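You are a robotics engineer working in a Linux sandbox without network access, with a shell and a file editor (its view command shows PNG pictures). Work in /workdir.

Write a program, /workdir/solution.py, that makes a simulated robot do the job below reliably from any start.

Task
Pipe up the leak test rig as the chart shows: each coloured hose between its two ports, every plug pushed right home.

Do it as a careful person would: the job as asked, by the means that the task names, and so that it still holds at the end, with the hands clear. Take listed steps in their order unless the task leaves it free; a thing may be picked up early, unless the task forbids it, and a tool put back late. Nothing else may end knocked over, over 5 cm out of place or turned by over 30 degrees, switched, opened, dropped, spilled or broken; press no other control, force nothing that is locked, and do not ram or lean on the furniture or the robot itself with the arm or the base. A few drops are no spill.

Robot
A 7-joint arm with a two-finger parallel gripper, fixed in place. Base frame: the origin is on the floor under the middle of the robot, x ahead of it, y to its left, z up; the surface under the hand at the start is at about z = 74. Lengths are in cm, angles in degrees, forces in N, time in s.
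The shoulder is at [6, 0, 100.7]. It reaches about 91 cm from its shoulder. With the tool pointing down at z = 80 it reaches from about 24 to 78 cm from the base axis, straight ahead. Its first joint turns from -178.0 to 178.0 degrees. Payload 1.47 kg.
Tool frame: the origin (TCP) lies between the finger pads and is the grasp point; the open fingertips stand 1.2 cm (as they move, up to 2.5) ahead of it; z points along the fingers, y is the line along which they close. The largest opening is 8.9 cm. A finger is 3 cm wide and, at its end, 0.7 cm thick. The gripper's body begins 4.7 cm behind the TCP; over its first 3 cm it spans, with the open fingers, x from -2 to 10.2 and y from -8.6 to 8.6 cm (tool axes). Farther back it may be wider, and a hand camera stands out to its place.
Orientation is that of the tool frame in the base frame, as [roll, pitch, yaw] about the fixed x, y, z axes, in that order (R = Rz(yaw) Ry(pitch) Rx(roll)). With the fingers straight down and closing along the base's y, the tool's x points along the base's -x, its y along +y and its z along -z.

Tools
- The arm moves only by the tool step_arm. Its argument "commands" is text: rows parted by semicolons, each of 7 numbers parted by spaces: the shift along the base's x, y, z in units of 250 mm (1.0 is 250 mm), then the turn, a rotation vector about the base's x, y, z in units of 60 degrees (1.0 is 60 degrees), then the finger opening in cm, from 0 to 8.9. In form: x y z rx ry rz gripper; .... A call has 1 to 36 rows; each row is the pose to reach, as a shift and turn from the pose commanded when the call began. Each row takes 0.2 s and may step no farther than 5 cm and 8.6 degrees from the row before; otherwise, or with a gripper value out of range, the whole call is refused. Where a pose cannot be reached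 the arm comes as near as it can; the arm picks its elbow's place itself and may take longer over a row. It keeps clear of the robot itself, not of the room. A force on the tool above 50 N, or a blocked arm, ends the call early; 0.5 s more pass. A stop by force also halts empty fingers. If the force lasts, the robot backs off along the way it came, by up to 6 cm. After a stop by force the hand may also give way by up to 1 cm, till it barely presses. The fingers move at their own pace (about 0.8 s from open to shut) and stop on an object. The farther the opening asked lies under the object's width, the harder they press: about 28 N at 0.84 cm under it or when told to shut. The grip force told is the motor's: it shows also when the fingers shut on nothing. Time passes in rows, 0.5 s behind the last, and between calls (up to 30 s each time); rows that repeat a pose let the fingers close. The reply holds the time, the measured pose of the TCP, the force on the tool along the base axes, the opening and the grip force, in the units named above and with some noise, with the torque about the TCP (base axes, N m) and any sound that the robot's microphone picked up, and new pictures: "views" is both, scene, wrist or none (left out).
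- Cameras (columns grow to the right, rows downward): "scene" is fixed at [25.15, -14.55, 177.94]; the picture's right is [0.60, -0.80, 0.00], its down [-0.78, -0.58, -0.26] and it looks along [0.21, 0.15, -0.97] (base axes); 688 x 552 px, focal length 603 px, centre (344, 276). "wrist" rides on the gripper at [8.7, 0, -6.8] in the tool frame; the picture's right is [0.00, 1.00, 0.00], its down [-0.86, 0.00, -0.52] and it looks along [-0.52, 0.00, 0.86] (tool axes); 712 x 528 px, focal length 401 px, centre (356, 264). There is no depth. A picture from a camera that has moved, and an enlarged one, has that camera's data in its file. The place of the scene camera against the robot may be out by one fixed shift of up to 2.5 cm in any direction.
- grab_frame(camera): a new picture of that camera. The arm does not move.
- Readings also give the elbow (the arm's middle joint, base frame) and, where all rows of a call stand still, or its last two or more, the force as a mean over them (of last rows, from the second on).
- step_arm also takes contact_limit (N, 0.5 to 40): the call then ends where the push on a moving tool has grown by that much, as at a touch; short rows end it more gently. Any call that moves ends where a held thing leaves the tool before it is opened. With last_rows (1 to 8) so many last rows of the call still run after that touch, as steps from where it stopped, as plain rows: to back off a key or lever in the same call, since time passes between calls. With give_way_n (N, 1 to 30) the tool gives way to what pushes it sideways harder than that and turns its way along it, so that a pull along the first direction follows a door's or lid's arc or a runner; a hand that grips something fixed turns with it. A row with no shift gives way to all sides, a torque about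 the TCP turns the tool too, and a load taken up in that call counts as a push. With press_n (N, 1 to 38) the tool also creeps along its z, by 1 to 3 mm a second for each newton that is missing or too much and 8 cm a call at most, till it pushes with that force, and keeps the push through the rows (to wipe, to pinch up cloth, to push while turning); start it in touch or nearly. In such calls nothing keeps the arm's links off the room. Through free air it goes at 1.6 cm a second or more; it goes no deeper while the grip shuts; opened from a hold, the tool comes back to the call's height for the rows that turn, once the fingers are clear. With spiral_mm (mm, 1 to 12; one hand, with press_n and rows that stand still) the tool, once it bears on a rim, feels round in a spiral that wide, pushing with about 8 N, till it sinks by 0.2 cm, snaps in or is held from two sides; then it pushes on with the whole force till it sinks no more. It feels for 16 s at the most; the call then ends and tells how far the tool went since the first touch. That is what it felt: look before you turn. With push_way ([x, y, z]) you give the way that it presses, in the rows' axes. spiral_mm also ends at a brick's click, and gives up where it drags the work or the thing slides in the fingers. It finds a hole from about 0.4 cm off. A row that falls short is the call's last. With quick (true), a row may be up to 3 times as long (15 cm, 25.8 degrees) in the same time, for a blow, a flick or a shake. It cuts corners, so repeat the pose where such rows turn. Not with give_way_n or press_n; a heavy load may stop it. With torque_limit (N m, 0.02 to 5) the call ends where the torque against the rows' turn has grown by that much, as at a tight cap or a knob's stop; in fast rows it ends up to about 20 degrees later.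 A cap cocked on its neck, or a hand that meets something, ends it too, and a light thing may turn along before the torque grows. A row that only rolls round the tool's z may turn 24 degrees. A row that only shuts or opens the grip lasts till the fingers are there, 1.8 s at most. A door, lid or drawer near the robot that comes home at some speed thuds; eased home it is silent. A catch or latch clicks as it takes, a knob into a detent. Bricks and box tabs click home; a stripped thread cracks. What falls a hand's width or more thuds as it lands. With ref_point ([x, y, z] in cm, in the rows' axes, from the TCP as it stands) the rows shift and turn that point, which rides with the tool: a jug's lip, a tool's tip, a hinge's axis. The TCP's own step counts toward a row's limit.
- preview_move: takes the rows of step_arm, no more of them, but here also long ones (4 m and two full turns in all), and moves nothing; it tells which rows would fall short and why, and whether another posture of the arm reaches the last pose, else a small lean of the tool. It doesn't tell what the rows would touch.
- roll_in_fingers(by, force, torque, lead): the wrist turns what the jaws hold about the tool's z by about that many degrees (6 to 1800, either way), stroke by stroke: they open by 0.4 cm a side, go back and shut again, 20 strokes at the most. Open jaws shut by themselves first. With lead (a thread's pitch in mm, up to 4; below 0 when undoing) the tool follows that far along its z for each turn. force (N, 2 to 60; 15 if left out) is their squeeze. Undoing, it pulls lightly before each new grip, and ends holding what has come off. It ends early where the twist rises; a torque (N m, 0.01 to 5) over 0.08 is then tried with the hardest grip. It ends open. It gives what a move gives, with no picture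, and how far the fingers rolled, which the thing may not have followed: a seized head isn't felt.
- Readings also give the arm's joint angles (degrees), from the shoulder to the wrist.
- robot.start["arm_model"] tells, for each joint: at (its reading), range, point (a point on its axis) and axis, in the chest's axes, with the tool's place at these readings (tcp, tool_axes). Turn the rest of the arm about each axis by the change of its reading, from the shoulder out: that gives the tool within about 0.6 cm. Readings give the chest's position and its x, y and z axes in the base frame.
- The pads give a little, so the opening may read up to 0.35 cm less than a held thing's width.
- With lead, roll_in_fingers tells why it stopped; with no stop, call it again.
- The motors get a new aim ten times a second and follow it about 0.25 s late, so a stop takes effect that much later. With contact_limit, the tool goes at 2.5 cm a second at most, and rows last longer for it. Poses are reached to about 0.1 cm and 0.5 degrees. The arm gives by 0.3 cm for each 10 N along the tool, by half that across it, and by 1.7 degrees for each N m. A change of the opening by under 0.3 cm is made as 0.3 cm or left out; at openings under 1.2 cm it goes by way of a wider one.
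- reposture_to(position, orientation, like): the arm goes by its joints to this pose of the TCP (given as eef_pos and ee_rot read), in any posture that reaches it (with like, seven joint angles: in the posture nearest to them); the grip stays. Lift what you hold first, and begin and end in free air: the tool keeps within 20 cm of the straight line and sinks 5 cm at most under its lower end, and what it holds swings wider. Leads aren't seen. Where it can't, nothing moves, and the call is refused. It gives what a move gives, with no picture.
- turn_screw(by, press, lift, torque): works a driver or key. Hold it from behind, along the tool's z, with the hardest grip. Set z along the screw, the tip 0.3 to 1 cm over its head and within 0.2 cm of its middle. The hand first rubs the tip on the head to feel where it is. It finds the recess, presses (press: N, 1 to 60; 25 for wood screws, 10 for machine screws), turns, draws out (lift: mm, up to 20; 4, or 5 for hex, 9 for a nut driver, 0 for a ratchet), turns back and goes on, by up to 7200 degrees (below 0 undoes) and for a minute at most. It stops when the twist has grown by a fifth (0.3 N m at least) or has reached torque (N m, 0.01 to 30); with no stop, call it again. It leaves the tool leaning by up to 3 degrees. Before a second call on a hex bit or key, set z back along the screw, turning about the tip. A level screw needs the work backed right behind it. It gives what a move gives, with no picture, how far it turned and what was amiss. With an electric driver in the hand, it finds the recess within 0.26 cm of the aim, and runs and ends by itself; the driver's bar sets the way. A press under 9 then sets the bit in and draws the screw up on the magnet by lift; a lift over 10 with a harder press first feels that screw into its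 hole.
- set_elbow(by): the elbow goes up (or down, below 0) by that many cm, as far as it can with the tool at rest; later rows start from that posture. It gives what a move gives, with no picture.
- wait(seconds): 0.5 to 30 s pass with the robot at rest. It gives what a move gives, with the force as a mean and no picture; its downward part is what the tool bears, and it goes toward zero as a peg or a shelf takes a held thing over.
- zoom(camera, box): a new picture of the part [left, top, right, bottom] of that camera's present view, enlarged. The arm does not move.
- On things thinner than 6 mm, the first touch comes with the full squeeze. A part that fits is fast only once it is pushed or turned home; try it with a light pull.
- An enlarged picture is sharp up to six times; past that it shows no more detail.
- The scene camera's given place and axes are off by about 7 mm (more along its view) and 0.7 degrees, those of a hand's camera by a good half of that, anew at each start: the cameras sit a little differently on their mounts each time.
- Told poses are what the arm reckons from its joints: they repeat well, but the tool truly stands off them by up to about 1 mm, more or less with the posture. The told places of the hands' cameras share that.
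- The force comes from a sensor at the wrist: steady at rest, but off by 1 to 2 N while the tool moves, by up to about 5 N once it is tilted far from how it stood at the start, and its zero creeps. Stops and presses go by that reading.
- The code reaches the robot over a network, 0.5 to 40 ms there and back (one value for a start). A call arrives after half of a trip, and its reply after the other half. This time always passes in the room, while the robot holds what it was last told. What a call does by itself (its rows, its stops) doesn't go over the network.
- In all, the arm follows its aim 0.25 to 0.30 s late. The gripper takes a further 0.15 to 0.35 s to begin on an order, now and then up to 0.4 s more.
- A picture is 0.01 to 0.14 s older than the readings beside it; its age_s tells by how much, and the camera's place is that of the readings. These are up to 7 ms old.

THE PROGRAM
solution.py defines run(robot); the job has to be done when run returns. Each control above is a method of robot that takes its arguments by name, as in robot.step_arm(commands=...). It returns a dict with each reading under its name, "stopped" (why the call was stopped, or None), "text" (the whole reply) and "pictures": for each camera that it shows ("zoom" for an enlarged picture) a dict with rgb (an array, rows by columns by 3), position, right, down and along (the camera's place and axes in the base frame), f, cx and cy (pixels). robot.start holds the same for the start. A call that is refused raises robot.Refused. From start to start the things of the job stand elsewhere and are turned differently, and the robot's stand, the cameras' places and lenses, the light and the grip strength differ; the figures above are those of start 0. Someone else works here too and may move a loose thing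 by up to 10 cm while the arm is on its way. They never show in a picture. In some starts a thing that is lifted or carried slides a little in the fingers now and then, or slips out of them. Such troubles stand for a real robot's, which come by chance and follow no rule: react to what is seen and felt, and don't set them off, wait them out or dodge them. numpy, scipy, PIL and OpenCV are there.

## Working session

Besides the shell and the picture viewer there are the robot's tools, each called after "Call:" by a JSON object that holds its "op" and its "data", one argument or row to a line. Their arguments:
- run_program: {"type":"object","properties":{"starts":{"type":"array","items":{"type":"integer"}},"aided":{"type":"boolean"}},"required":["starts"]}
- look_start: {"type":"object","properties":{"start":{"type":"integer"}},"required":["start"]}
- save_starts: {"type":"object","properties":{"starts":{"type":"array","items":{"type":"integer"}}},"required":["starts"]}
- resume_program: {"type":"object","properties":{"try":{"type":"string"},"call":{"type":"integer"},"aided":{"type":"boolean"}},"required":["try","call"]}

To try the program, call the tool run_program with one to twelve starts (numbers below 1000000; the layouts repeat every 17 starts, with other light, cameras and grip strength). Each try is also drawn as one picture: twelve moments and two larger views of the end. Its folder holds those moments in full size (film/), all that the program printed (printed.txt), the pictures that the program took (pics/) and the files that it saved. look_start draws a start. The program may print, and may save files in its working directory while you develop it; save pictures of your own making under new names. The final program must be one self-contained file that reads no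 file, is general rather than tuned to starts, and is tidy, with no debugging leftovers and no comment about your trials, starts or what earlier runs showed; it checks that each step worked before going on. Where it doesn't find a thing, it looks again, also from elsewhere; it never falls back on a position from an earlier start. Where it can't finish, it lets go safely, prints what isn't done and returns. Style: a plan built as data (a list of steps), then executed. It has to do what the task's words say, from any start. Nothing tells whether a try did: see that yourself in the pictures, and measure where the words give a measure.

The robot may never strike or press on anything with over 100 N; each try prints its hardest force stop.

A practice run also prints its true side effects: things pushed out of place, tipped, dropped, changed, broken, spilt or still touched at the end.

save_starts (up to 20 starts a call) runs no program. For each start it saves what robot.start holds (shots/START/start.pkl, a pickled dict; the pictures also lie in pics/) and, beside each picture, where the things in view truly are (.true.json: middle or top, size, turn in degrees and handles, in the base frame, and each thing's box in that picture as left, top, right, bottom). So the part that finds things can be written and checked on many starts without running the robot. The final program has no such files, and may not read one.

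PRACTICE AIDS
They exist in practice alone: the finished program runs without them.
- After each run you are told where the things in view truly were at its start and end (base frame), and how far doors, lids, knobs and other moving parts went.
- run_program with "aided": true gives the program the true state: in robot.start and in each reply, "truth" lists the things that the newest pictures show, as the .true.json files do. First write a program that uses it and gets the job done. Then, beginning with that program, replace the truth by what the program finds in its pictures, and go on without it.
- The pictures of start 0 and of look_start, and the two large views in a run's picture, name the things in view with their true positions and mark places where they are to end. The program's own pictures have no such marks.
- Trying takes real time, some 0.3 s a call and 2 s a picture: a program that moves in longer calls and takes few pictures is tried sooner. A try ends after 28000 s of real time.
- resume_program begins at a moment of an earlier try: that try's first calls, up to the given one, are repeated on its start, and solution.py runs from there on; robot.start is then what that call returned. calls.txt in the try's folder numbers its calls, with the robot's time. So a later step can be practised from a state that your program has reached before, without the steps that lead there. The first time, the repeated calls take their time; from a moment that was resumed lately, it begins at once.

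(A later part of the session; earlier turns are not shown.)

```bash
cd /workdir; cat src/d_room.py
```

```text
# The rig's parts (u from, u to, v from, v to, top), the red button among them.
RIG_BLOCKS = np.array([
    (-18.5, 18.5, -15.5, 4.5, 0.5), (-12.4, 12.4, -2.8, 4.0, 4.7), (-16.8, -13.0, -10.6, -3.6, 4.3),
    (-16.7, -13.3, -7.1, -3.7, 6.2), (-10.3, -0.3, -11.3, -8.3, 4.3), (-0.3, 8.5, -10.8, -8.8, 3.8),
    (8.5, 17.0, -11.7, -7.8, 4.3)])
ARCHES = (-22.0, 22.0, -15.0, 5.0, 21.0)
TABLE_FRONT = -31.3
PEDESTAL_RADIUS = 22.0

# Balls (x, y, z, radius) that cover the hand and the wrist.
HAND = np.array([(x * sx, y * sy, z, r) for x, y, z, r in [
    (0.8, 3.2, -2.5, 1.0), (0.5, 5.3, -4.8, 1.2), (0.5, 5.3, -7.0, 1.2), (1.3, 3.8, -5.5, 1.1), (1.3, 0, -5.5, 1.1),
    (1.9, 3.4, -10.0, 1.3), (2.3, 2.3, -14.5, 1.5)] for sx in (-1, 1) for sy in (-1, 1)]
    + [(-4.9, y, z, 0.6) for y in (-1.2, 1.2) for z in (-8.5, -11.3)]
    + [(9.3, 0, -8.0, 2.0), (6.0, 0, -9.5, 1.5), (0, 0, -17.6, 4.3), (0, 0, -21.0, 5.0), (0, 0, -25.5, 6.5)])
PAD_CORNER, PAD_ROUNDING = np.array([1.2, 0.0, 2.1]), 0.35
STEM_SHIFT, NECK_SHIFT = 2.9, -1.5


def finger_balls(opening):
    return np.array([(x * sx, (opening / 2 + r) * sy, z, r) for x, z, r in [
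        (PAD_CORNER[0], PAD_CORNER[2], PAD_ROUNDING), (1.1, 1.4, 0.42), (1.0, 0.6, 0.55), (1.0, -1.0, 0.6)]
        for sx in (-1, 0, 1) for sy in (-1, 1)])


class Room:
    """What the hand must keep clear of: table, rig, the chart behind it and the plugs already in."""

    def __init__(self, rig):
        self.rig = rig
        self.filled = set()

    def gaps(self, points, arches=False, chart=True):
        u, v, w = np.moveaxis(self.rig.local(points), -1, 0)
        posts = [(a - 0.75, a + 0.75, b - 0.75, b + 0.75, c + 3.5) for a, b, c in map(PORTS.get, self.filled)]
        blocks = np.array([*RIG_BLOCKS, *posts, *([ARCHES] if arches and posts else [])]).T
        out = np.array([np.maximum(blocks[0] - u[..., None], u[..., None] - blocks[1]),
                        np.maximum(blocks[2] - v[..., None], v[..., None] - blocks[3]), w[..., None] - blocks[4]])
        to_blocks = np.linalg.norm(np.maximum(out, 0), axis=0) + np.minimum(out.max(axis=0), 0)
        to_chart = np.max([np.abs(u) - 36, (3.5 + 0.42 * w - v) * 0.92, w - 27.5], axis=0)
        to_table = np.maximum(w, np.minimum(TABLE_FRONT - v, np.linalg.norm(points[..., :2], axis=-1) - PEDESTAL_RADIUS))
        return np.min([to_table, to_blocks.min(axis=-1), to_chart if chart else to_table], axis=0)

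    def clearance(self, p, R, balls=HAND, arches=False):
        return (self.gaps(p + balls[:, :3] @ R.T, arches) - balls[:, 3]).min()

    def is_free(self, p, R, margin=2.0):
        return self.clearance(p, R, np.vstack([HAND, finger_balls(4.0)]), arches=True) > margin

    def may_hold_plug(self, points):
        """Whether a loose plug could be at these points."""
        local = self.rig.local(points)
        u, v, w = np.moveaxis(local, -1, 0)
        possible = (np.abs(u) < 62) & (-40 < v) & (v < 18) & ((self.gaps(points, chart=False) > 0.2) | (v < TABLE_FRONT))
        for port in self.filled:
            possible &= np.linalg.norm((local - PORTS[port] - 1.5 * UP) * [1, 1, 0.5], axis=-1) > 1.3
        return possible

    def is_amid_rig(self, point, margin=0.0):
        """Whether this point is over the rig, behind its front ports."""
        u, v, _ = self.rig.local(point)
        return abs(u) < 18 + margin and v > -10 - margin

    def is_at_plug(self, point):
        return any(np.linalg.norm(point - self.rig.port(port) - FACE * UP) < 2 for port in self.filled)

    def crowding(self, port, turn):
        """How near the camera of a hand that leans this way at `port` comes to the hoses that are in."""
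        tracks = [np.linspace(PORTS[ports[0]], PORTS[ports[-1]], 9)[:, :2] for ports in
                  ([name for name in pair if name in self.filled] for _, *pair in CHART) if ports]
        stalk = PORTS[port][:2] + np.outer((3, 5.5, 8, 10.5, 13), heading(turn)[:2])
        gaps = cKDTree(np.vstack(tracks + [(99, 99)])).query(stalk)[0]
        return np.maximum(1 - gaps / 4, 0).sum()

    def floor_under(self, point, reach=1.0):
        """The height of the highest surface at or beside this point."""
        u, v, _ = self.rig.local(point)
        tops = [top for u0, u1, v0, v1, top in RIG_BLOCKS if u0 - reach < u < u1 + reach and v0 - reach < v < v1 + reach]
        return self.rig.table + max(tops, default=0.0)

    def settled(self, plug):
        """The plug on the surface if it lies about flat there, else a little lower, so that the pads reach well round it."""
        slope = abs(plug.axis[2])
        gap = plug.middle[2] - self.floor_under(plug.middle, 0.0) - BODY_RADIUS - 1.2 * slope
        return Plug(plug.colour, plug.middle - (gap if slope < 0.15 and abs(gap) < 0.42 else 0.1) * UP, plug.axis, plug.score)


class Grasp:
    """A hold on a plug with the fingers at `angle` to its axis, rolled about it and turned off it by `skew`."""

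    def __init__(self, plug, angle, roll=0, skew=0, opening=3.0, shift=0.0):
        self.plug, self.angle, self.roll, self.skew, self.opening, self.shift = plug, angle, roll, skew, opening, shift
        level = np.cross(plug.axis, UP)
        top = unit(np.cross(level, plug.axis)) if np.linalg.norm(level) > 0.02 else heading(0)
        self.top = top = top * np.cos(np.radians(roll)) + np.cross(plug.axis, top) * np.sin(np.radians(roll))
        axis = plug.axis * np.cos(np.radians(skew)) + np.cross(top, plug.axis) * np.sin(np.radians(skew))
        sine, cosine = np.sin(np.radians(angle)), np.cos(np.radians(angle))
        x, y, z = axis * sine + top * cosine, np.cross(axis, top), axis * cosine - top * sine
        self.R = np.column_stack([x, y, z])
        if angle < 50:
            along, corner = FACE - 0.65 - 2 * PAD_CORNER[0] * sine, PAD_CORNER * [-1, 1, 1]
        else:
            along, corner = -0.3, PAD_CORNER * [0, 1, 1] + [0, 0, PAD_CORNER[0] * abs(cosine) / sine]
        self.p = plug.at(-0.8) + (along + shift + 0.8) * axis - 0.25 * top - self.R @ corner
        self.way = unit(0.5 * top + UP - (UP @ y) * y)

    def renewed(self, plug):
        """The same hold, from the same side, on the plug as it is seen now."""
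        top = Grasp(plug, self.angle).top
        roll = np.degrees(np.arctan2(self.top @ np.cross(plug.axis, top), self.top @ top))
        return Grasp(plug, self.angle, roll, self.skew, self.opening, self.shift)

    def swept(self):
        """Points beside the plug that the fingers pass as they shut."""
        sides = np.linspace(min(1.1, self.opening / 2), self.opening / 2 + 0.8, 5)
        along, across = np.meshgrid(np.linspace(-1.2, 1.2, 7) + self.shift, np.r_[sides, -sides])
        return self.plug.at(-0.8) + np.outer(along, np.cross(self.top, self.R[:, 1])) + np.outer(across, self.R[:, 1])

    def overlap(self, others):
        """How deep the fingers would run into these plugs."""
        balls = finger_balls(self.opening)
        centres = self.p + balls[:, :3] @ self.R.T + np.array([0, 0.8, 2])[:, None, None] * self.way
        depths = [0.0]
        for other in others:
            along = np.clip((centres - other.middle) @ other.axis, SHOULDER + 0.3, FACE - 0.3)
            depths.append((BODY_RADIUS + 0.15 + balls[:, 3] - np.linalg.norm(centres - other.at(along[..., None]), axis=-1)).max())
        return max(depths)

    def brushing(self, hose):
        """How much the hand would push the plug's own hose aside on its way in."""
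        balls = np.vstack([HAND, [(0, y, z, 1.2) for y in (-2, 2) for z in (-1, 1)]])
        centres = self.p + balls[:, :3] @ self.R.T + np.array([0, 2.5, 6, 10])[:, None, None] * self.way
        bend = np.clip(0.4 + balls[:, 3] - hose.query(centres, distance_upper_bound=7)[0], 0, 2)
        nearness = np.exp(-np.linalg.norm(centres - self.plug.middle, axis=-1) / 14)
        return np.log1p((bend * nearness).sum(axis=1).max())

    def is_clear(self, room, dig=0.15, margin=0.6):
        return all(room.clearance(self.p + d * self.way, self.R) > margin
                   and room.clearance(self.p + d * self.way, self.R, finger_balls(self.opening)) > -dig for d in (0, 2, 6))

    def sidestep(self, room):
        """Where a finger would stand on the rig's plate: the same hold once it has pushed the plug off the edge, or None."""
        plug, across = self.plug, unit(self.R[:, 1] * [1, 1, 0])
        if self.is_clear(room, 0.7, 0.3):
            for step in (1.0, -1.0, 1.6, -1.6, 2.2, -2.2):
                pushed = self.renewed(Plug(plug.colour, plug.middle + step * across, plug.axis))
                if pushed.is_clear(room):
                    return pushed
        return None

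    def is_in_reach(self, kin):
        q = kin.posture(self.p, self.R)
        return q is not None and abs(q[6]) < 170 and kin.posture(self.p + 10 * self.way, self.R) is not None


def clutter(grasp, pictures):
    """How much of the fingers' way is taken by hoses and other plugs."""
    points = grasp.swept()
    seen = [sample(p.hoses(), p.project(points)) for p in pictures if p.shows(points).all()]
    return float(np.min(seen, axis=0).mean()) if seen else 0.0


def raised_hose(plug, pictures, room):
    """Points where both pictures show this plug's hose off the ground, as a search tree."""
    steps = np.arange(-20, 20, 0.7)
    grid = np.stack(np.meshgrid(steps, steps, np.arange(1.6, 24, 0.7)), axis=-1).reshape(-1, 3)
    grid += plug.at(-6) * [1, 1, 0] + room.rig.table * UP
    for picture in pictures:
        scale = picture.f / np.linalg.norm(plug.middle - picture.position)
        grid = grid[sample(picture.strands(plug.colour, scale), picture.project(grid)) > 0.5]
    grid = grid[np.linalg.norm(grid - plug.middle, axis=1) > 3.2]
    return cKDTree(np.vstack([grid[room.gaps(grid, chart=False) > 1.0], [plug.middle - 99 * UP]]))


def best_grasp(plugs, others, pictures, room, kin, angles, avoid):
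    """The least awkward grasp that is clear and within reach, or None; `plugs` gives each plug's handicap."""
    options, shallow = [], angles[0] < 50
    bites = [(3.0, 0.0), (2.3, 0.0)] + ([] if shallow else [(3.0, 1.0), (2.3, 1.0), (1.6, STEM_SHIFT)])
    for plug, handicap in plugs.items():
        steep, hose = abs(plug.axis[2]), raised_hose(plug, pictures, room)
        near = [other for other in others if 0.5 < np.linalg.norm(other.middle - plug.middle) < 9]
        rolls = range(-180, 180, 15) if steep > 0.6 else (0, -10, 10, -20, 20, -32, 32, -45, 45)
        for roll, skew, (opening, shift) in itertools.product(rolls, (0, -6, 6, -12, 12) if shallow else (0, -12, 12, -22, 22), bites):
            if abs(skew) > 12 and opening < 3:
                continue
            base = (12 * clutter(Grasp(plug, angles[0], roll, skew, opening, shift), pictures) + (skew / (6 if shallow else 13)) ** 2
                    + abs(roll) / 30 * (1 - steep) + (3.0 - opening) + shift + 4 * (1 - plug.score) + handicap)
            for rank, angle in enumerate((90,) if shift == STEM_SHIFT else angles):
                grasp = Grasp(plug, angle, roll, skew, opening, shift)
                overlap = grasp.overlap(near)
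                if overlap > (0.35 if shallow else 1.05):
                    continue
                grasp.cost = base + 0.6 * rank + 14 * overlap + 3 * grasp.brushing(hose)
                grasp.cost += sum(3.0 for old in avoid if np.linalg.norm(old.p - grasp.p) < 2 and turn_between(old.R, grasp.R) < 20)
                options.append(grasp)
    best, reach_tests = None, 0
    for grasp in sorted(options, key=lambda g: g.cost):
        if best is not None and grasp.cost > best.cost or reach_tests > 200:
            break
        if not grasp.is_clear(room, 0.7, 0.3):
            continue
        grasp.cost += 0 if grasp.is_clear(room) else 1.5 if grasp.sidestep(room) else np.inf if shallow else 8
        if grasp.cost < (np.inf if best is None else best.cost):
            reach_tests += 1
            best = grasp if grasp.is_in_reach(kin) else best
    return best


def handedness(plug, plugs):
    """Of a hose that lies as a U: 1 if this plug has the other on its right, -1 if on its left, else 0."""
    sides = [np.cross(plug.axis + other.axis, UP) @ (other.middle - plug.middle)
             for other in plugs if other is not plug and plug.axis @ other.axis > -0.5]
    return int(np.sign(sum(sides)))


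def cover(pictures, upper, lower, points):
    """The area, in square cm, over which one hose is seen to lie across another; `points` are 0.2 cm apart."""
    area = 0.0
    for picture in pictures if len(points) else ():
        scale = picture.f / (picture.position[2] - points[0, 2])
        above, below = (picture.strands(colour, scale) * picture.share(colour) for colour in (upper, lower))
        spots = points[sample(above, picture.project(points)) > 0.5]
        bridged = np.zeros(len(spots), bool)
        for turn, gap in itertools.product(range(0, 180, 12), (0.7, 1.2)):
            line = spots[:, None] + np.outer((-gap - 0.8, -gap - 0.4, -gap, gap, gap + 0.4, gap + 0.8), heading(turn))
            bridged |= (sample(below, picture.project(line)) > 0.4).all(axis=1)
        area += 0.04 * bridged.sum()
    return area


def working_order(pictures, plugs, rig):
    """The chart's rows in an order that takes upper hoses first and leaves one side of each back port free."""
    u, v = (grid.ravel() for grid in np.meshgrid(np.arange(-56, 50, 0.2), np.arange(-32, 4, 0.2)))
    points = rig.world(np.column_stack([u, v, np.full(len(u), 0.8)])[(np.abs(u) > 13) | (v < -12)])
    near = [cKDTree([p.at(-7) for p in plugs[colour]] + [999 * UP]).query(points)[0] < 13 for colour in COLOURS]
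    areas = np.array([[cover(pictures, a, b, points[near[i] & near[j]]) if i != j else 0.0
                       for j, b in enumerate(COLOURS)] for i, a in enumerate(COLOURS)])
    lies_over = ramp(areas - areas.T, 0.15, 0.5)
    orders = [order for order in itertools.permutations(range(len(CHART)))
              if all(np.ptp(order[:k + 1]) == k for k in range(len(order)))]
    best = min(orders, key=lambda order: sum(lies_over[j, i] + 0.06 * (i > j) for i, j in itertools.combinations(order, 2)))
    return [CHART[i] for i in best]
```

```bash
cd /workdir; sed -n 1,380p src/e_job.py
```

```text
STEEP_ANGLES, SHALLOW_ANGLES = (75, 90, 60, 105, 120), (30, 36, 42)
HOIST = 41.0
MISSES = 3
MOST_TWIST = 110.0
FENCE = 1.85
GRIP = np.array([-0.9, 0.0, 1.8])
LEANS = (0, -20, -40, -60, 20, -80)
# Where to dab for a bore, round by round, as places along a sunflower spiral.
DABS = [range(5), range(8), np.arange(0.5, 7), range(8, 17), range(17, 26)]
# How far a plug stands above its seat when it rests on the port's catch.
CATCH = 0.55
SEARCH_SPOTS = [(0, -20), (-30, -16), (28, -16), (-10, -5), (10, -5), (-44, -12), (42, -10), (-28, 4), (28, 4), (0, 8)]
SPOTS_BY_PORT = [(8, -16), (-8, -16), (0, -32), (0, -4), (18, -10), (-18, -10)]


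class Job:
    def __init__(self, robot):
        self.arm = Arm(robot)
        self.kin = self.arm.kin
        self.rig = self.room = None
        self.held, self.width, self.weight = None, 0.0, np.zeros(3)
        self.failed = []
        self.hints = {colour: [] for colour in COLOURS}
        self.misses, self.retakes = Counter(), Counter()
        self.senses = dict.fromkeys(COLOURS, 1)
        self.proud = {}
        self.bad_leans = {port: [] for port in PORTS}
        self.order = None
        self.inspected = False

    # Getting about

    def travel(self, p, R):
        """With an empty hand to a pose in free air, over the top where the direct way is not clear."""
        start, goal = self.arm.q, self.kin.posture(p, R, self.arm.q)
        if goal is None:
            raise Trouble("out of reach")
        balls = np.vstack([HAND, finger_balls(self.arm.jaws)])

        def clearance(q):
            return self.room.clearance(*self.kin.forward(q)[:2], balls, arches=True)

        def least_clearance(route):
            return min(clearance(a + t * (b - a)) for a, b in zip([start] + route, route) for t in np.linspace(0, 1, 14))

        lift = np.eye(7)[1]
        routes = ([[goal]] + [[(start + goal) / 2 - k * lift, goal] for k in (12, 25)]
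                  + [[start - k * lift, goal - k * lift, goal] for k in (15, 30, 45)])
        enough = min(2.5, clearance(start) - 0.3, clearance(goal) - 0.3)
        route = next((r for r in routes if least_clearance(r) > enough), None) or max(routes, key=least_clearance)
        for q in route[:-1]:
            self.arm.swing(q)
        self.arm.swing(goal, (p, R))
        if np.linalg.norm(self.arm.p - p) > 1.0:
            raise Trouble("the arm was stopped on its way")

    def is_usable(self, pose):
        p, R = pose
        beside_column = p[2] < self.rig.table + 20 and np.linalg.norm(p[:2]) < 38
        cramped = np.linalg.norm(self.kin.wrist(p, R)) < 32
        return not (beside_column or cramped) and self.room.is_free(p, R) and self.kin.posture(p, R) is not None

    def view_from(self, pose):
        try:
            self.travel(*pose)
        except Trouble:
            return None
        return self.arm.picture(self.rig)

    def look(self, target, side, tilt, distance):
        """A picture of `target` from about this side and tilt, or None."""
        for turn, more, farther in sorted(itertools.product((0, -25, 25), (0, 12, 24), (0, 7)), key=lambda o: np.abs(o).sum()):
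            pose = viewpoint(target, side + turn, tilt + more, distance + farther)
            picture = self.is_usable(pose) and self.view_from(pose)
            if picture:
                return picture
        return None

    def look_twice(self, target, axis, shift, aslant):
        """Two pictures of `target` from places set across `axis`; `shift` picks other places."""
        bearing, present = azimuth(target - self.kin.shoulder), azimuth(self.arm.R[:, 1]) + 90
        options = [(1.5 * abs(heading(bearing + turn) @ axis) + abs(wrap(present - bearing) - turn) / 150
                    + rank + (distance - 28) / 8, bearing + turn, tilts, distance)
                   for rank, tilts in enumerate([(-8, 66)] * aslant + [(10, 52), (33, 70)])
                   for turn in range(-120, 121, 30) for distance in (28, 36, 44)]
        usable = ([viewpoint(target, side, tilt, distance) for tilt in tilts] for _, side, tilts, distance in sorted(options))
        usable = list(itertools.islice((poses for poses in usable if all(map(self.is_usable, poses))), shift + 3))
        for poses in (usable[shift:] + usable[:shift])[:3]:
            pictures = [self.view_from(pose) for pose in sorted(poses, key=lambda pose: turn_between(self.arm.R, pose[1]))]
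            if all(pictures):
                return pictures
        return []

    # Finding things

    def find_rig(self):
        rig = match_rig(Picture(self.arm.robot.start["pictures"]["wrist"]))
        for tilt, bearing in itertools.product((46, 15), (30, 0, 60, -30, 90, -60)):
            if rig is None:
                pose = viewpoint(self.kin.shoulder * [1, 1, 0] + 58 * heading(bearing) + NOMINAL_TABLE * UP, bearing, tilt, 50)
                q = self.kin.posture(*pose)
                if q is not None:
                    self.arm.swing(q, pose)
                    rig = match_rig(self.arm.picture())
        if rig is None:
            raise Trouble("the rig was not found")
        self.rig, self.room = rig, Room(rig)

    def survey(self):
        """Measures the rig and the camera, and notes where the hoses lie."""
        self.find_rig()
        back = self.rig.right + 90
        views = [((-4, -5, 4.5), 80, 0, 30), ((-5, -6, 4.5), 60, 55, 25), ((0, -5, 4.5), 0, 55, 32),
                 ((5, -6, 4.5), -60, 55, 25), ((4, -5, 4.5), -80, 0, 30)]
        pictures = [self.look(self.rig.world(spot), back + side, tilt, distance) for spot, side, tilt, distance in views]
        self.rig, self.arm.mount = calibrate(self.rig, [p for p in pictures if p])
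        self.room = Room(self.rig)
        pictures = [self.look(self.rig.world((u, -13, 0)), back + side, 45, 42) for u, side in ((28, -25), (-32, 25))]
        pictures = [p for p in pictures if p]
        self.hints = {colour: [plug for p in pictures for plug in find_plugs([p], colour, self.room)] for colour in COLOURS}
        self.order = working_order(pictures, self.hints, self.rig)

    def locate(self, colour, anchor, shift):
        """The loose plugs of a hose, and the pictures that show them."""
        hints = sorted(self.hints[colour], key=lambda p: -p.score)
        queue = [(np.mean([q.middle for q in hints if np.linalg.norm(q.middle - p.middle) < 10], axis=0), p.axis) for p in hints[:1]]
        if anchor is None:
            spots = [self.rig.world((u, v, 1)) for u, v in SEARCH_SPOTS]
            spots.sort(key=lambda spot: np.linalg.norm(spot - hints[0].middle) if hints else 0)
        else:
            spots = [self.rig.world((PORTS[anchor][0] + u, v, 1)) for u, v in SPOTS_BY_PORT]
        queue += [(spot, np.zeros(3)) for spot in spots]
        followed, doubtful = [], []
        for number in range(len(SEARCH_SPOTS) + 5):
            if not queue:
                break
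            target, axis = queue.pop(0)
            pictures = self.look_twice(target, axis, shift + number // 2 % 2, anchor is not None)
            plugs = find_plugs(pictures, colour, self.room) if pictures else []
            if anchor is not None:
                plugs = [p for p in plugs if np.linalg.norm(p.middle - self.rig.port(anchor)) < HOSE_LENGTH]
            if plugs and plugs[0].score > 0.72:
                self.hints[colour] = plugs
                return plugs, pictures
            doubtful += [([p], pictures) for p in plugs if not self.room.is_amid_rig(p.middle, 2.0)]
            leads = plugs + [plug for p in pictures for plug in find_plugs([p], colour, self.room)]
            for lead in sorted(leads, key=lambda p: self.room.is_amid_rig(p.middle, 2.0)):
                if len(followed) < 4 and all(np.linalg.norm(lead.middle - other) > 5 for other in followed):
                    followed.append(lead.middle)
                    queue.insert(0, (lead.middle, lead.axis))
                    break
        if not doubtful:
            raise Trouble(f"no loose {colour} plug was found")
        return max(doubtful, key=lambda found: found[0][0].score)

    # Holding a plug

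    def hover(self, grasp, height):
        """Brings the open fingers to just above a grasp, coming down from at least `height`."""
        spot = grasp.p + 6 * grasp.way
        above = [p for p in spot + np.outer((4, 8, 12, 16), grasp.way) if self.kin.posture(p, grasp.R) is not None]
        if not above:
            raise Trouble("out of reach")
        free = [p for p in above if self.room.is_free(p, grasp.R, 1.0) and p[2] > self.rig.table + height]
        self.travel(free[0] if free else above[-1], grasp.R)
        self.arm.set_jaws(grasp.opening)
        self.arm.move((spot, grasp.R), settle=1)

    def lower(self, grasp, slack):
        self.arm.move((grasp.p, grasp.R), step=0.5, settle=1, contact_limit=6)
        if np.linalg.norm(self.arm.p - grasp.p) > slack:
            raise Trouble("something is under the fingers")

    def between_pads(self, plug):
        """This plug in the tool frame, as the pads would centre it."""
        return Plug(plug.colour, (plug.middle - self.arm.p) @ self.arm.R * [1, 0, 1], plug.axis @ self.arm.R * [1, 0, 1])

    def shut_on(self, plug):
        self.held = self.between_pads(plug)
        self.arm.set_jaws(0.0)
        self.width = self.arm.opening

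    def grip(self, grasp):
        self.lower(grasp, 0.5 if grasp.angle < 50 else 0.75)
        self.shut_on(grasp.plug)
        if not (1.3 < self.width < 1.75 if grasp.angle < 50 else self.width > 0.3):
            raise Trouble("the fingers did not shut on the plug alone")

    def pick(self, grasp, pictures):
        """Takes a loose plug, with two more looks on the way down, as the hand may nudge its hose."""
        arm, room = self.arm, self.room
        self.hover(grasp, 19 if grasp.plug.middle[2] > self.rig.table + 1.3 else 9)
        near = arm.picture(self.rig)
        plug = follow_plug(fit_plug(grasp.plug, pictures + [near], np.array([1, 1, 1, 2, 2, 2.0]), (0.4, 0.25)), near)
        aim = grasp.renewed(room.settled(plug))
        if plug.score < 0.6 or not aim.is_clear(room, 0.9, 0.1):
            raise Trouble("the plug is no longer where it was seen")
        arm.move((aim.p + 2.4 * aim.way, aim.R), settle=1)
        nearer = follow_plug(plug, arm.picture(self.rig))
        if nearer.score > 0.7 and np.linalg.norm(nearer.at(PINCH) - plug.at(PINCH)) > 0.25:
            aim = grasp.renewed(room.settled(nearer))
            arm.move((aim.p + 2.0 * aim.way, aim.R))
        pushed = None if aim.is_clear(room, 0.2, 0.1) else aim.sidestep(room)
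        if pushed is not None:
            self.lower(aim, 1.0)
            arm.move((arm.p + 0.1 * UP, arm.R), (np.r_[pushed.p[:2], arm.p[2] + 0.1], pushed.R), step=0.6)
        self.grip(pushed or aim)
        self.hints[plug.colour] = [other for other in self.hints[plug.colour] if other is not grasp.plug]
        arm.move((arm.p + 8 * grasp.way, arm.R), step=2.5)
        self.check_hold()

    def catches_hose(self):
        """Whether another hose is seen to run through the fingers; a plug that stands in the line of sight does not count."""
        picture, plug = self.arm.picture(self.rig), self.held_plug()
        sight = np.linspace(plug.middle, picture.position, 12)
        others = [colour for colour, *ports in CHART if colour != plug.colour
                  and all(np.linalg.norm((sight - self.rig.port(port))[:, :2], axis=1).min() > 1.5 for port in ports)]
        slot = plug.at(np.linspace(-3, 0.5, 8)[:, None, None]) + np.outer(np.linspace(-0.7, 0.7, 8), self.arm.R[:, 1])
        return any((sample(picture.share(other), picture.project(slot)).max(axis=1) > 0.5).mean() > 0.7 for other in others)

    def unplug(self, colour, port, lean):
        """Draws a plug out of its port."""
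        arm = self.arm
        plug = Plug(colour, self.rig.port(port) + (FACE + self.proud.get(port, 0.0)) * UP, -UP, 1.0)
        grasp = Grasp(plug, SHALLOW_ANGLES[0], -self.rig.right - lean, opening=2.4)
        self.bad_leans[port].append(lean)
        self.hover(grasp, 19)
        arm.move((grasp.p + 2.0 * grasp.way, grasp.R))
        self.grip(grasp)
        if self.catches_hose():
            raise Trouble("another hose is between the fingers")
        self.bad_leans[port].clear()
        self.vacate(port)
        arm.move((arm.p + 3 * UP, arm.R), step=0.4)
        arm.heard = ""
        self.check_hold()

    def vacate(self, port):
        self.room.filled.remove(port)
        self.proud.pop(port, None)

    def holds(self):
        return self.arm.jaws == 0 and self.arm.opening > max(0.2, min(self.width, 1.5) - 0.3)

    def check_hold(self):
        if not self.holds():
            plug = self.held_plug()
            self.hints[plug.colour] = [Plug(plug.colour, plug.middle * [1, 1, 0] + (self.rig.table + 1) * UP, plug.axis, 1.0)]
            raise Trouble("the plug slipped out")

    def held_angle(self):
        return np.degrees(np.arctan2(self.held.axis[0], self.held.axis[2]))

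    def measure_hold(self, least=0.33):
        """Updates how the plug sits between the fingers; returns whether it was seen."""
        seen = fit_held(self.arm.close_up([206, 200, 506, 500]), self.held, self.arm.p, self.arm.R)
        if seen.score > least:
            self.held = seen
        return seen.score > least

    def level_pose(self, middle, side):
        """The tool pose that holds the plug level at `middle`, its tip towards `side`."""
        R = hand_frame(side, 90 - self.held_angle())
        return middle - R @ self.held.middle, R

    def upright_pose(self, tip, side):
        """The tool pose that holds the plug's tip down at `tip`, the hand leaning towards `side`."""
        unyaw = Rotation.from_rotvec(np.cross(self.held.axis, unit(self.held.axis * [1, 0, 1]))).as_matrix()
        R = hand_frame(side, -min(self.held_angle(), 48)) @ unyaw
        return tip - R @ self.held.at(TIP), R

    def reachable(self, p, R):
        """This pose, drawn in towards the robot's comfortable range and turned as far as needed."""
        for turn, share in itertools.product((0, -20, 20, -45, 45), np.linspace(0, 1, 11)):
            turned = Rotation.from_euler("z", turn, degrees=True).as_matrix() @ R
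            wrist = self.kin.wrist(p, turned) * [1, 1, 0]
            nearer = p + share * (40 * unit(wrist) - wrist)
            q = self.kin.posture(nearer, turned)
            if q is not None and (45 < q[3] < 153 or p[2] < self.rig.table + 24):
                return nearer, turned
        raise Trouble("out of reach")

    def carry(self, *poses, **pace):
        self.arm.glide(GRIP, *[self.reachable(*pose) for pose in poses], **pace)
        self.check_hold()
        if self.arm.reading["stopped"]:
            raise Trouble("the hand was stopped while carrying")

    def held_plug(self):
        return Plug(self.held.colour, self.arm.p + self.arm.R @ self.held.middle, self.arm.R @ self.held.axis, 1.0)

    def bearing(self, point):
        """The direction from the shoulder to this point, in the rig's frame."""
        return wrap(azimuth(point - self.kin.shoulder) - self.rig.right)

    def lay_by(self, plug, anchor, roll):
        """The handiest clear place where a plug, held at this wrist roll, would lie fit for a shallow grasp.

        Also returns how far the plug would then be turned against its hose, if that hangs from `anchor`."""
        rig = self.rig
        here, facing = rig.local(plug.middle)[:2], self.bearing(plug.middle) - roll
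        others = np.array([rig.local(p.at(s))[:2] for colour, seen in self.hints.items()
                           for p in seen for s in (0, -1 if colour == plug.colour else -5)] + [(99, 99)])
        options = []
        for spot in itertools.product(range(-42, 43, 3), (-14, -17, -20, -23, -26)):
            middle = rig.world((*spot, BODY_RADIUS))
            crowding = 3 * np.maximum(6 - np.linalg.norm(others - spot, axis=1), 0).sum()
            bearing, way = self.bearing(middle), np.linalg.norm(spot - here)
            for turn in range(-180, 180, 15) if rig.table == self.room.floor_under(middle, 3.0) else ():
                rolled = wrap(bearing - turn)
                effort, twist = way + 0.15 * abs(rolled - roll), 0.0
                if anchor is not None:
                    was, outward = azimuth(here - PORTS[anchor][:2]), np.subtract(spot, PORTS[anchor][:2])
                    twist = abs(wrap(facing - was) + bearing - rolled - facing - wrap(azimuth(outward) - was))
                    effort = 0.25 * effort + 0.7 * abs(np.linalg.norm(outward) - 17) + 0.3 * twist + 99 * (twist > MOST_TWIST)
                options.append((effort + crowding, twist, Plug(plug.colour, middle, heading(rig.right + turn), 1.0)))
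        for _, twist, place in sorted(options, key=lambda option: option[0]):
            grasps = [Grasp(place, angle, 0, skew) for angle, skew in ((30, 0), (36, -15), (36, 15), (90, 0))]
            if all(g.is_clear(self.room) for g in grasps) and all(g.is_in_reach(self.kin) for g in grasps):
                return place, twist
        raise Trouble("there is no place to lay the plug")

    def place_beside(self, plug):
        """A place fit for a shallow grasp, or None; its hose would draw the plug back from any but one close beside it."""
        options = itertools.product(np.arange(-9, 9.1, 1.5), range(-70, 71, 10), (0, -1.5, 1.5, 3))
        for across, turn, along in sorted(options, key=lambda option: np.linalg.norm(np.divide(option, (5, 40, 1.8)))):
            side = azimuth(plug.axis) + turn / 2
            middle = plug.middle + across * heading(side + 90) + along * heading(side)
            middle[2] = self.rig.table + BODY_RADIUS
            place = Plug(plug.colour, middle, heading(side + turn / 2), 1.0)
            if self.room.floor_under(middle, 2.0) == self.rig.table and self.rig.local(middle)[1] > TABLE_FRONT + 2:
                grasps = [Grasp(place, angle, opening=2.2) for angle in (36, 60, 90)]
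                if all(g.is_clear(self.room) for g in grasps) and all(g.is_in_reach(self.kin) for g in grasps):
                    return place
        return None

    def set_down(self, anchor, place=None):
        """Draws the held plug to a place where it can be taken with a shallow grasp."""
        arm, plug = self.arm, self.held_plug()
        place = place or self.lay_by(plug, anchor, arm.q[6])[0]
        side, before = azimuth(place.axis), place.at(-4)
        height = 3.5 + max(self.room.floor_under(plug.middle + t * (before - plug.middle), 4.0) for t in np.linspace(0, 1, 9))
        height += 7 * self.room.is_amid_rig(plug.middle)
        rise = max(height - plug.middle[2], 0.0) * UP
        self.carry((arm.p + rise, arm.R), self.level_pose(before * [1, 1, 0] + height * UP, side),
                   self.level_pose(place.middle + 0.9 * UP, side), step=2.5)
        arm.move((arm.p - 0.8 * UP, arm.R), step=0.4, contact_limit=4)
        self.hints[plug.colour] = [place]
        return place

    def regrip(self, place):
        """Leans back to a shallow grasp on a plug just set down; the loosened fingers fence it in. Returns whether it stayed."""
        arm = self.arm
        if not 1.3 < self.width < 1.75 or np.linalg.norm(self.held_plug().middle - place.middle) > 0.7:
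            return False
        stages = [Grasp(place, angle) for angle in (105, 90, 75, 60, 48, 36) if angle < self.held_angle() - 5 or angle == 36]
        arm.set_jaws(FENCE)
        if not arm.move(*[(g.p + 0.05 * UP, g.R) for g in stages], settle=1):
            return False
        self.held = self.between_pads(place)
        if not self.measure_hold(0.5):
            return False
        self.held = self.between_pads(self.held_plug())
        grasps = sorted((Grasp(self.held_plug(), angle, opening=FENCE) for angle in SHALLOW_ANGLES), key=lambda g: turn_between(g.R, arm.R))
        grasp = next((g for g in grasps if g.is_clear(self.room, 0.3) and g.is_in_reach(self.kin)), None)
        if grasp is None:
            return False
        self.grip(grasp)
        arm.move((arm.p + 8 * grasp.way, arm.R), step=2.5)
        self.check_hold()
        return True

    def haul_in(self, plug, anchor):
        """Draws a plug that hangs over the table's edge back by its hose; returns whether that was within reach."""
        arm, rig = self.arm, self.rig
        u, inward = rig.local(plug.middle)[0], -np.sign(PORTS[anchor][0] + 0.1)
        grasps = (Grasp(Plug(plug.colour, rig.world((u, TABLE_FRONT + back, 0.65)), heading(rig.right + way)), angle, 0, skew, 6.0)
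                  for back, skew, angle, way in itertools.product((3, 5, 7), (0, -25, 25), (90, 105, 75, 120, 60, 45), (90, -90)))
```

```bash
cd /workdir; sed -n 381,742p src/e_job.py
```

```text
        grasp = next((g for g in grasps if g.is_clear(self.room) and g.is_in_reach(self.kin)), None)
        if grasp is None:
            return False
        self.hover(grasp, 19)
        arm.move((grasp.p + 2.0 * grasp.way, grasp.R))
        self.lower(grasp, 1.0)
        arm.set_jaws(0.0)
        if arm.opening < 0.2:
            raise Trouble("the hanging hose was missed")
        goal = rig.world((PORTS[anchor][0] + 12 * inward, -19, 7))
        upright = hand_frame(azimuth(arm.R[:, 1]) + 90)
        arm.glide(GRIP, self.reachable(arm.p + 5 * UP, arm.R), self.reachable(goal, upright), self.reachable(goal - 3 * UP, upright), step=2.0)
        self.hints[plug.colour] = [Plug(plug.colour, goal - 6 * UP, heading(rig.right - 90), 1.0)]
        self.let_go(UP)
        return True

    def let_go(self, way):
        arm = self.arm
        arm.set_jaws(2.8)
        self.held = None
        clear = arm.p + 5 * way
        height = max(self.rig.table + (25 if self.room.gaps(clear, arches=True) < 6 and self.room.filled else 14) - clear[2], 5)
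        if not arm.move((arm.p + 2.5 * way, arm.R), step=0.5, contact_limit=15):
            arm.set_jaws(1.9)
        arm.move((clear, arm.R), self.reachable(clear + height * UP, arm.R), step=3.0)
        arm.set_jaws(8.9)

    def choose_grasp(self, plugs, pictures, port, anchor):
        """A shallow grasp, fit for plugging in, or where that is too awkward a steep one to move the plug with."""
        colour = plugs[0].colour
        others = plugs + [p for c in COLOURS if c != colour and self.hints[c] for p in find_plugs(pictures, c, self.room)]
        handicaps = {p: 0.0 if anchor else min(min(self.leans(port, 38, self.sense_of(p, plugs)).values()), 9.0) for p in plugs}
        shallow = best_grasp(handicaps, others, pictures, self.room, self.kin, SHALLOW_ANGLES, self.failed)
        detour = 8.0 if anchor else 4.5
        if shallow is not None and shallow.cost < detour + min(handicaps.values()):
            return shallow
        steep = best_grasp(handicaps, others, pictures, self.room, self.kin, STEEP_ANGLES, self.failed)
        if steep is None or shallow is not None and shallow.cost < steep.cost + detour:
            return shallow
        if anchor is None or self.place_beside(steep.plug):
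            return steep
        twist = self.lay_by(steep.plug, anchor, self.kin.posture(steep.p, steep.R)[6])[1]
        return shallow if twist > MOST_TWIST or self.room.is_amid_rig(steep.plug.middle) else steep

    def sense_of(self, plug, plugs):
        return handedness(plug, plugs) or self.senses[plug.colour]

    def fetch(self, colour, port, anchor):
        """Ends with a loose plug of this hose held in a shallow grasp."""
        misses = self.misses[colour]
        self.misses[colour] += 1
        for attempt in range(3):
            plugs, pictures = self.locate(colour, anchor, misses % 3)
            grasp = self.choose_grasp(plugs, pictures, port, anchor)
            hangs = anchor and self.rig.local(plugs[0].middle)[1] < TABLE_FRONT
            if hangs and (grasp is None or misses and not attempt) and self.haul_in(plugs[0], anchor):
                continue
            if grasp is None:
                break
            self.senses[colour] = self.sense_of(grasp.plug, plugs)
            self.failed.append(grasp)
            self.pick(grasp, pictures)
            self.failed.pop()
            if grasp.angle not in SHALLOW_ANGLES:
                beside = self.place_beside(grasp.plug) if anchor and attempt != 1 else None
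                if not self.regrip(self.set_down(anchor, beside)):
                    self.let_go(UP)
                    continue
            self.misses[colour] = 0
            return
        self.misses[colour] += 1
        raise Trouble("the plug does not lie fit for a grasp")

    # Plugging in

    def facing(self):
        """The side of the hand's camera in the rig's frame, counted the way round that the wrist can turn."""
        rough = self.bearing(self.arm.p) - self.arm.q[6]
        return rough + wrap(azimuth(self.arm.R[:, 1]) + 90 - self.rig.right - rough)

    def leans(self, port, angle, *senses):
        """How awkward it is for the hand to lean each way at this port: to the right for sense 1, to the left for -1."""
        plug = Plug("", self.rig.port(port) + FACE * UP, -UP)
        costs = {}
        for sense, lean in itertools.product(senses, LEANS):
            turn = lean if sense > 0 else 180 - lean
            grasp = Grasp(plug, angle, -self.rig.right - turn)
            q = self.kin.posture(grasp.p, grasp.R)
            squeeze = max(0, 1.5 - self.room.clearance(grasp.p, grasp.R))
            costs[turn] = (abs(lean + 5) / 40 + 3 * squeeze + 1.5 * self.room.crowding(port, turn)
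                           + 99 * (q is None or abs(q[6]) > 165) + 5 * sum(abs(wrap(2 * (turn - bad))) < 70 for bad in self.bad_leans[port]))
        return costs

    def lean_for(self, port, angle, *senses):
        costs, facing = self.leans(port, angle, *senses), self.facing()
        return min(costs, key=lambda turn: costs[turn] + abs(turn - facing) / 400)

    def take_back(self, colour, anchor, port):
        """Unplugs a hose whose free end cannot be had; returns the lean that turns it to a better lie at `port`."""
        free_end = self.rig.local(self.hints[colour][0].middle) - PORTS[anchor] if self.hints[colour] else heading(-90)
        turn = wrap(-90 - azimuth(free_end))
        if abs(turn) < 70:
            turn = (180, 90)[self.retakes[colour] % 2]
        taking, setting = (self.leans(name, SHALLOW_ANGLES[0], 1, -1) for name in (anchor, port))
        before, after = min(itertools.product(taking, setting),
                            key=lambda pair: taking[pair[0]] + setting[pair[1]] + abs(wrap(pair[1] - pair[0] - turn)) / 20)
        self.misses[colour] = MISSES if len(self.bad_leans[anchor]) % 3 < 2 else 0
        self.unplug(colour, anchor, before)
        self.misses[colour] = 0
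        self.retakes[colour] += 1
        return after

    def lay_free_end(self, colour, port, lean):
        """Lifts a whole hose and lowers it, level as it lay, so that it bends towards the front of the table."""
        arm, rig, sense = self.arm, self.rig, np.sign(90 - lean)
        a, b, _ = rig.local(arm.p)
        u, side = PORTS[port][0] + (0, 0, 9, -9)[self.retakes[colour] % 4], rig.right + 90 - 90 * sense
        first = (a, b, HOIST) if self.room.is_amid_rig(arm.p, 4.0) else (a, b + 2, 30)
        aloft, down = [(0.9 * a, -20, HOIST), (u + 6 * sense, -19, 38)], [(u + 6 * sense, -19, 26), (u + 4 * sense, -16, 9)]
        self.carry((rig.world(first), arm.R), *[self.level_pose(rig.world(spot), side) for spot in aloft], ease=5)
        self.hints[colour] = [Plug(colour, rig.world((u, -20, 1)), heading(rig.right - 90), 1.0)]
        self.carry(*[self.level_pose(rig.world(spot), side) for spot in down], step=2.5)

    def bring(self, port, anchor, lean):
        """Carries the held plug to just above its port, round the hose's other end so as not to wind it."""
        rig, facing, (u, v, w) = self.rig, self.facing(), PORTS[port]
        path = [((u + heading(lean)[0], v - 3, w + 7), lean)]
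        if anchor is not None:
            a, b, _ = PORTS[anchor]
            begin, end = (90 + wrap(azimuth(np.subtract(spot, PORTS[anchor])) - 90) for spot in (rig.local(self.arm.p), PORTS[port]))
            end = end if v > b else begin + wrap(end - begin)
            self.carry((rig.world((a + 4 * heading(begin)[0], min(b, v) - 6, 21)), self.arm.R))
            shares = np.linspace(0, 1, 2 + int(max(abs(lean - facing), abs(end - begin)) / 60))[1:]
            path = [((a, b, 20) + 6 * heading(begin + t * (end - begin)), facing + t * (lean - facing)) for t in shares]
            path += [((u, v, 17) + 2 * heading(lean), lean)]
        path += [((u, v, w + 4), lean)]
        self.carry(*[self.upright_pose(rig.world(spot), rig.right + turn) for spot, turn in path], step=2.5)

    def press(self, force, aim=None, R=None):
        """One short step towards pushing down with `force`; sideways the grip gives way, or else follows `aim`."""
        arm, pinch = self.arm, self.held.at(PINCH)
        push, here = arm.force - self.weight, arm.p + arm.R @ pinch
        down = np.clip(0.05 * (force - push[2]), -0.6, 0.4 if push[2] > 3 else 0.3)
        sideways = 0.045 * push if aim is None else 0.03 * push + 0.8 * (aim - here)
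        shift = np.r_[np.clip(sideways[:2], -0.3, 0.3), -down]
        if push[2] > 3:
            shift -= 0.25 * down * unit(arm.p * [1, 1, 0])
        spin = np.zeros(3) if R is None else Rotation.from_matrix(R @ arm.R.T).as_rotvec(degrees=True)
        R = Rotation.from_rotvec(spin * 5 / max(np.linalg.norm(spin), 5), degrees=True).as_matrix() @ arm.R
        arm.send([(here + shift - R @ pinch, R)])
        if arm.reading["stopped"] and not self.has_snapped():
            raise Trouble("the hand was stopped at the port")
        return (arm.force - self.weight)[2]

    def unload(self):
        for _ in range(5):
            if (self.arm.force - self.weight)[2] > 4:
                self.press(-3.0)

    def has_snapped(self):
        return "snap" in self.arm.heard

    def sunk(self, mouth):
        """How far the held plug's tip is reckoned to be below a port's mouth."""
        return (mouth - self.held_plug().at(TIP))[2]

    def line_up(self, mouth, side):
        """Looks how the plug is held and stands it just over the port."""
        arm = self.arm
        if self.sunk(mouth) > -3:
            arm.move((arm.p + (4 + self.sunk(mouth)) * UP, arm.R), step=1.2, settle=1)
        self.check_hold()
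        self.measure_hold()
        arm.move(self.upright_pose(mouth + 0.4 * UP - 0.1 * heading(side), side), step=1.2, settle=2)
        self.weight = np.array(arm.reading.get("mean force", arm.force), float)

    def dab(self, mouth, side, places):
        """Feels for the bore with the plug's stem; returns whether it has begun to go in."""
        arm, start, R, rims = self.arm, self.arm.p, self.arm.R, []
        for number, place in enumerate(places):
            spot, rim = start + 0.135 * np.sqrt(place) * heading(side + 42.5 + 137.5 * place), min(rims, default=-0.12)
            if number:
                arm.move((np.r_[arm.p[:2], start[2] + 0.5], R))
            if place:
                arm.move((spot + 0.2 * UP, R), (spot - (rim + 0.25) * UP, R))
            for _ in range(8):
                if self.press(10.0) > 4.5 or self.sunk(mouth) > 1.3:
                    break
            touch, touched = self.sunk(mouth), arm.p
            promising = rim + 0.17 < touch < 1.3
            for _ in range(3 * promising):
                self.press(18.0)
            deep = self.sunk(mouth) > min(touch + 0.2, rim + 0.45 if rims else 0.75)
            pivoted = np.linalg.norm((arm.p - touched)[:2]) > 0.4
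            if self.has_snapped() or promising and deep and not pivoted:
                return True
            self.unload()
            if pivoted or touch > 1.3:
                break
            rims.append(min(touch, 0.3))
        return False

    def rocking(self, mouth, side, slant, count):
        """Places for the pinch, with tool axes, that rock the plug about its stem in a widening spiral round `slant`."""
        pivot, level = mouth - 0.5 * UP, self.arm.R
        stalk = (self.held_plug().at(PINCH) - pivot) * [1, 1, 0] + 2.9 * UP
        for radius in 1.5 * np.sqrt(np.r_[0, 0, 0, 0:count]):
            angle = 2.3 * radius - 3.5
            tilt = radius * (1.15 * np.cos(angle) * heading(side - 90) - 0.85 * np.sin(angle) * heading(side))
            turn = Rotation.from_rotvec(slant + tilt, degrees=True).as_matrix()
            yield pivot + turn @ stalk, turn @ level

    def work_in(self, mouth, side):
        """Rocks the stem down the bore; returns whether it got as far as the catch, where the plug stands by itself."""
        offset = (self.held_plug().at(PINCH) - mouth) * [1, 1, 0]
        slant = np.degrees(np.cross(offset, UP) / 10 / max(np.linalg.norm(offset), 0.5))
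        for number, (aim, R) in enumerate(self.rocking(mouth, side, slant, 20)):
            if self.has_snapped() or number > 3 and self.sunk(mouth) > (0.88 if number < 12 else 0.75):
                return self.has_snapped() or self.sunk(mouth) < 1.6
            self.press(20.0 if number < 4 else 16.0, aim, R)
        return False

    def enter(self, mouth, side):
        for places in DABS:
            self.line_up(mouth, side)
            if self.dab(mouth, side, places) and self.work_in(mouth, side):
                return
            self.unload()
        raise Trouble("the plug does not find the bore")

    def seat(self, mouth, side):
        """Takes the standing plug by its neck and pushes on its shoulder till it has snapped in and is right home."""
        arm = self.arm
        self.unload()
        lift = 0.0 if self.has_snapped() else np.clip(1.5 - self.sunk(mouth), 0, CATCH)
        plug = Plug(self.held.colour, np.r_[self.held_plug().at(PINCH)[:2], mouth[2] + FACE + lift], -UP)
        grasp = Grasp(plug, SHALLOW_ANGLES[0], -side, shift=NECK_SHIFT)
        arm.set_jaws(2.1)
        arm.move((grasp.p, grasp.R), step=0.7, settle=1)
        self.shut_on(plug)
        if self.width < 0.3 and not self.has_snapped():
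            raise Trouble("the plug fell out of the bore")
        for number, (aim, R) in enumerate(self.rocking(mouth, side, np.zeros(3), 18)):
            snapped = self.has_snapped()
            if self.press(min(22 + number, 32), aim, R) > 15 and snapped or self.sunk(mouth) > 2.4:
                break

    def push_home(self, port, side):
        arm, mouth = self.arm, self.rig.port(port)
        arm.heard = arm.heard.replace("snap", "")
        try:
            self.enter(mouth, side)
            self.seat(mouth, side)
        finally:
            self.unload()
        self.room.filled.add(port)
        snapped = self.has_snapped()
        self.let_go(unit(heading(side) + 0.8 * UP))
        if not snapped:
            self.proud[port] = CATCH
            self.bad_leans[port].append(side - self.rig.right)
            raise Trouble("the plug did not snap in")

    # The steps of the plan

    def connect(self, colour, port, other):
        """Puts a plug of this hose into `port`; a free end that cannot be had is first laid out anew."""
        anchor = other if other in self.room.filled else None
        self.inspected = False
        try:
            if port in self.proud:
                lean = self.lean_for(port, SHALLOW_ANGLES[0], 1, -1)
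                self.unplug(colour, port, lean)
            elif anchor is not None and self.misses[colour] >= MISSES:
                port, taken, anchor = min(port, anchor, key=lambda name: PORTS[name][1]), anchor, None
                lean = self.take_back(colour, taken, port)
            else:
                self.fetch(colour, port, anchor)
                lean = self.lean_for(port, self.held_angle(), *((1, -1) if anchor else (self.senses[colour],)))
            if anchor is None:
                self.lay_free_end(colour, port, lean)
            self.bring(port, anchor, lean)
            self.push_home(port, self.rig.right + lean)
            if anchor is not None:
                self.hints[colour] = []
        except Trouble:
            self.recover(anchor)
            raise
        finally:
            if "pop" in self.arm.heard or port in self.proud:
                self.check_ports(doubt=True)

    def recover(self, anchor):
        """Empties the hand after a setback."""
        try:
            if self.held is not None and self.holds() and not self.room.is_at_plug(self.held_plug().middle):
                self.arm.move((self.arm.p + 6 * UP, self.arm.R), step=1.5)
                self.set_down(anchor)
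        finally:
            if self.arm.jaws < 8:
                self.let_go(UP)

    def check_ports(self, doubt):
        """Looks whether the plugs that were put in are still there, and right home."""
        self.arm.heard = ""
        views = [((7, -5, 6), -35, -20, 34), ((0, -5, 6), 90, 62, 30), ((-7, -5, 6), 215, -20, 34)]
        pictures = [self.look(self.rig.world(spot), self.rig.right + side, tilt, distance) for spot, side, tilt, distance in views]
        for colour, *ports in CHART:
            for port in self.room.filled.intersection(ports):
                lift, look = standing_lift([p for p in pictures if p], colour, self.rig.port(port))
                if look < (1.08 if doubt else 0.85):
                    self.vacate(port)
                elif lift > (0.4 if doubt else 0.65):
                    self.proud[port] = lift

    def inspect(self):
        self.check_ports(doubt="pop" in self.arm.heard)
        self.inspected = True

    def stand_clear(self):
        if self.rig is not None:
            self.travel(*self.reachable(self.rig.world((0, -18, 36)), hand_frame(self.rig.right + 90)))

    def is_done(self, name, *arguments):
        if name == "connect":
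            return arguments[1] in self.room.filled and arguments[1] not in self.proud
        return self.order is not None if name == "survey" else self.inspected


TRIES, TIME_LIMIT = 30, 4000.0


def make_plan(order):
    """Each hose goes first to its front port and then to its back port."""
    return ([("connect", colour, *ports) for colour, front, back in order for ports in ((front, back), (back, front))]
            + [("inspect",)])


def execute(job, plan):
    """Takes the first step of the plan that is not done, again and again; returns the steps left undone."""
    tries = Counter()
    while job.arm.reading["clock"] < TIME_LIMIT:
        step = next((s for s in plan if tries[s] < TRIES and not job.is_done(*s)), None)
        if step is None:
            break
        tries[step] += 1
        try:
            getattr(job, step[0])(*step[1:])
        except Trouble as trouble:
            print(f"{' '.join(step[:3])}: {trouble}")
    return [step for step in plan if not job.is_done(*step)]


def run(robot):
    job = Job(robot)
    left = execute(job, [("survey",)])
    left = left + make_plan(CHART) if left else execute(job, make_plan(job.order))
    try:
        job.stand_clear()
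    except Trouble as trouble:
        print(f"stand clear: {trouble}")
    print("Not done: " + "; ".join(" ".join(step[:3]) for step in left) if left else "All five hoses are piped up.")
```

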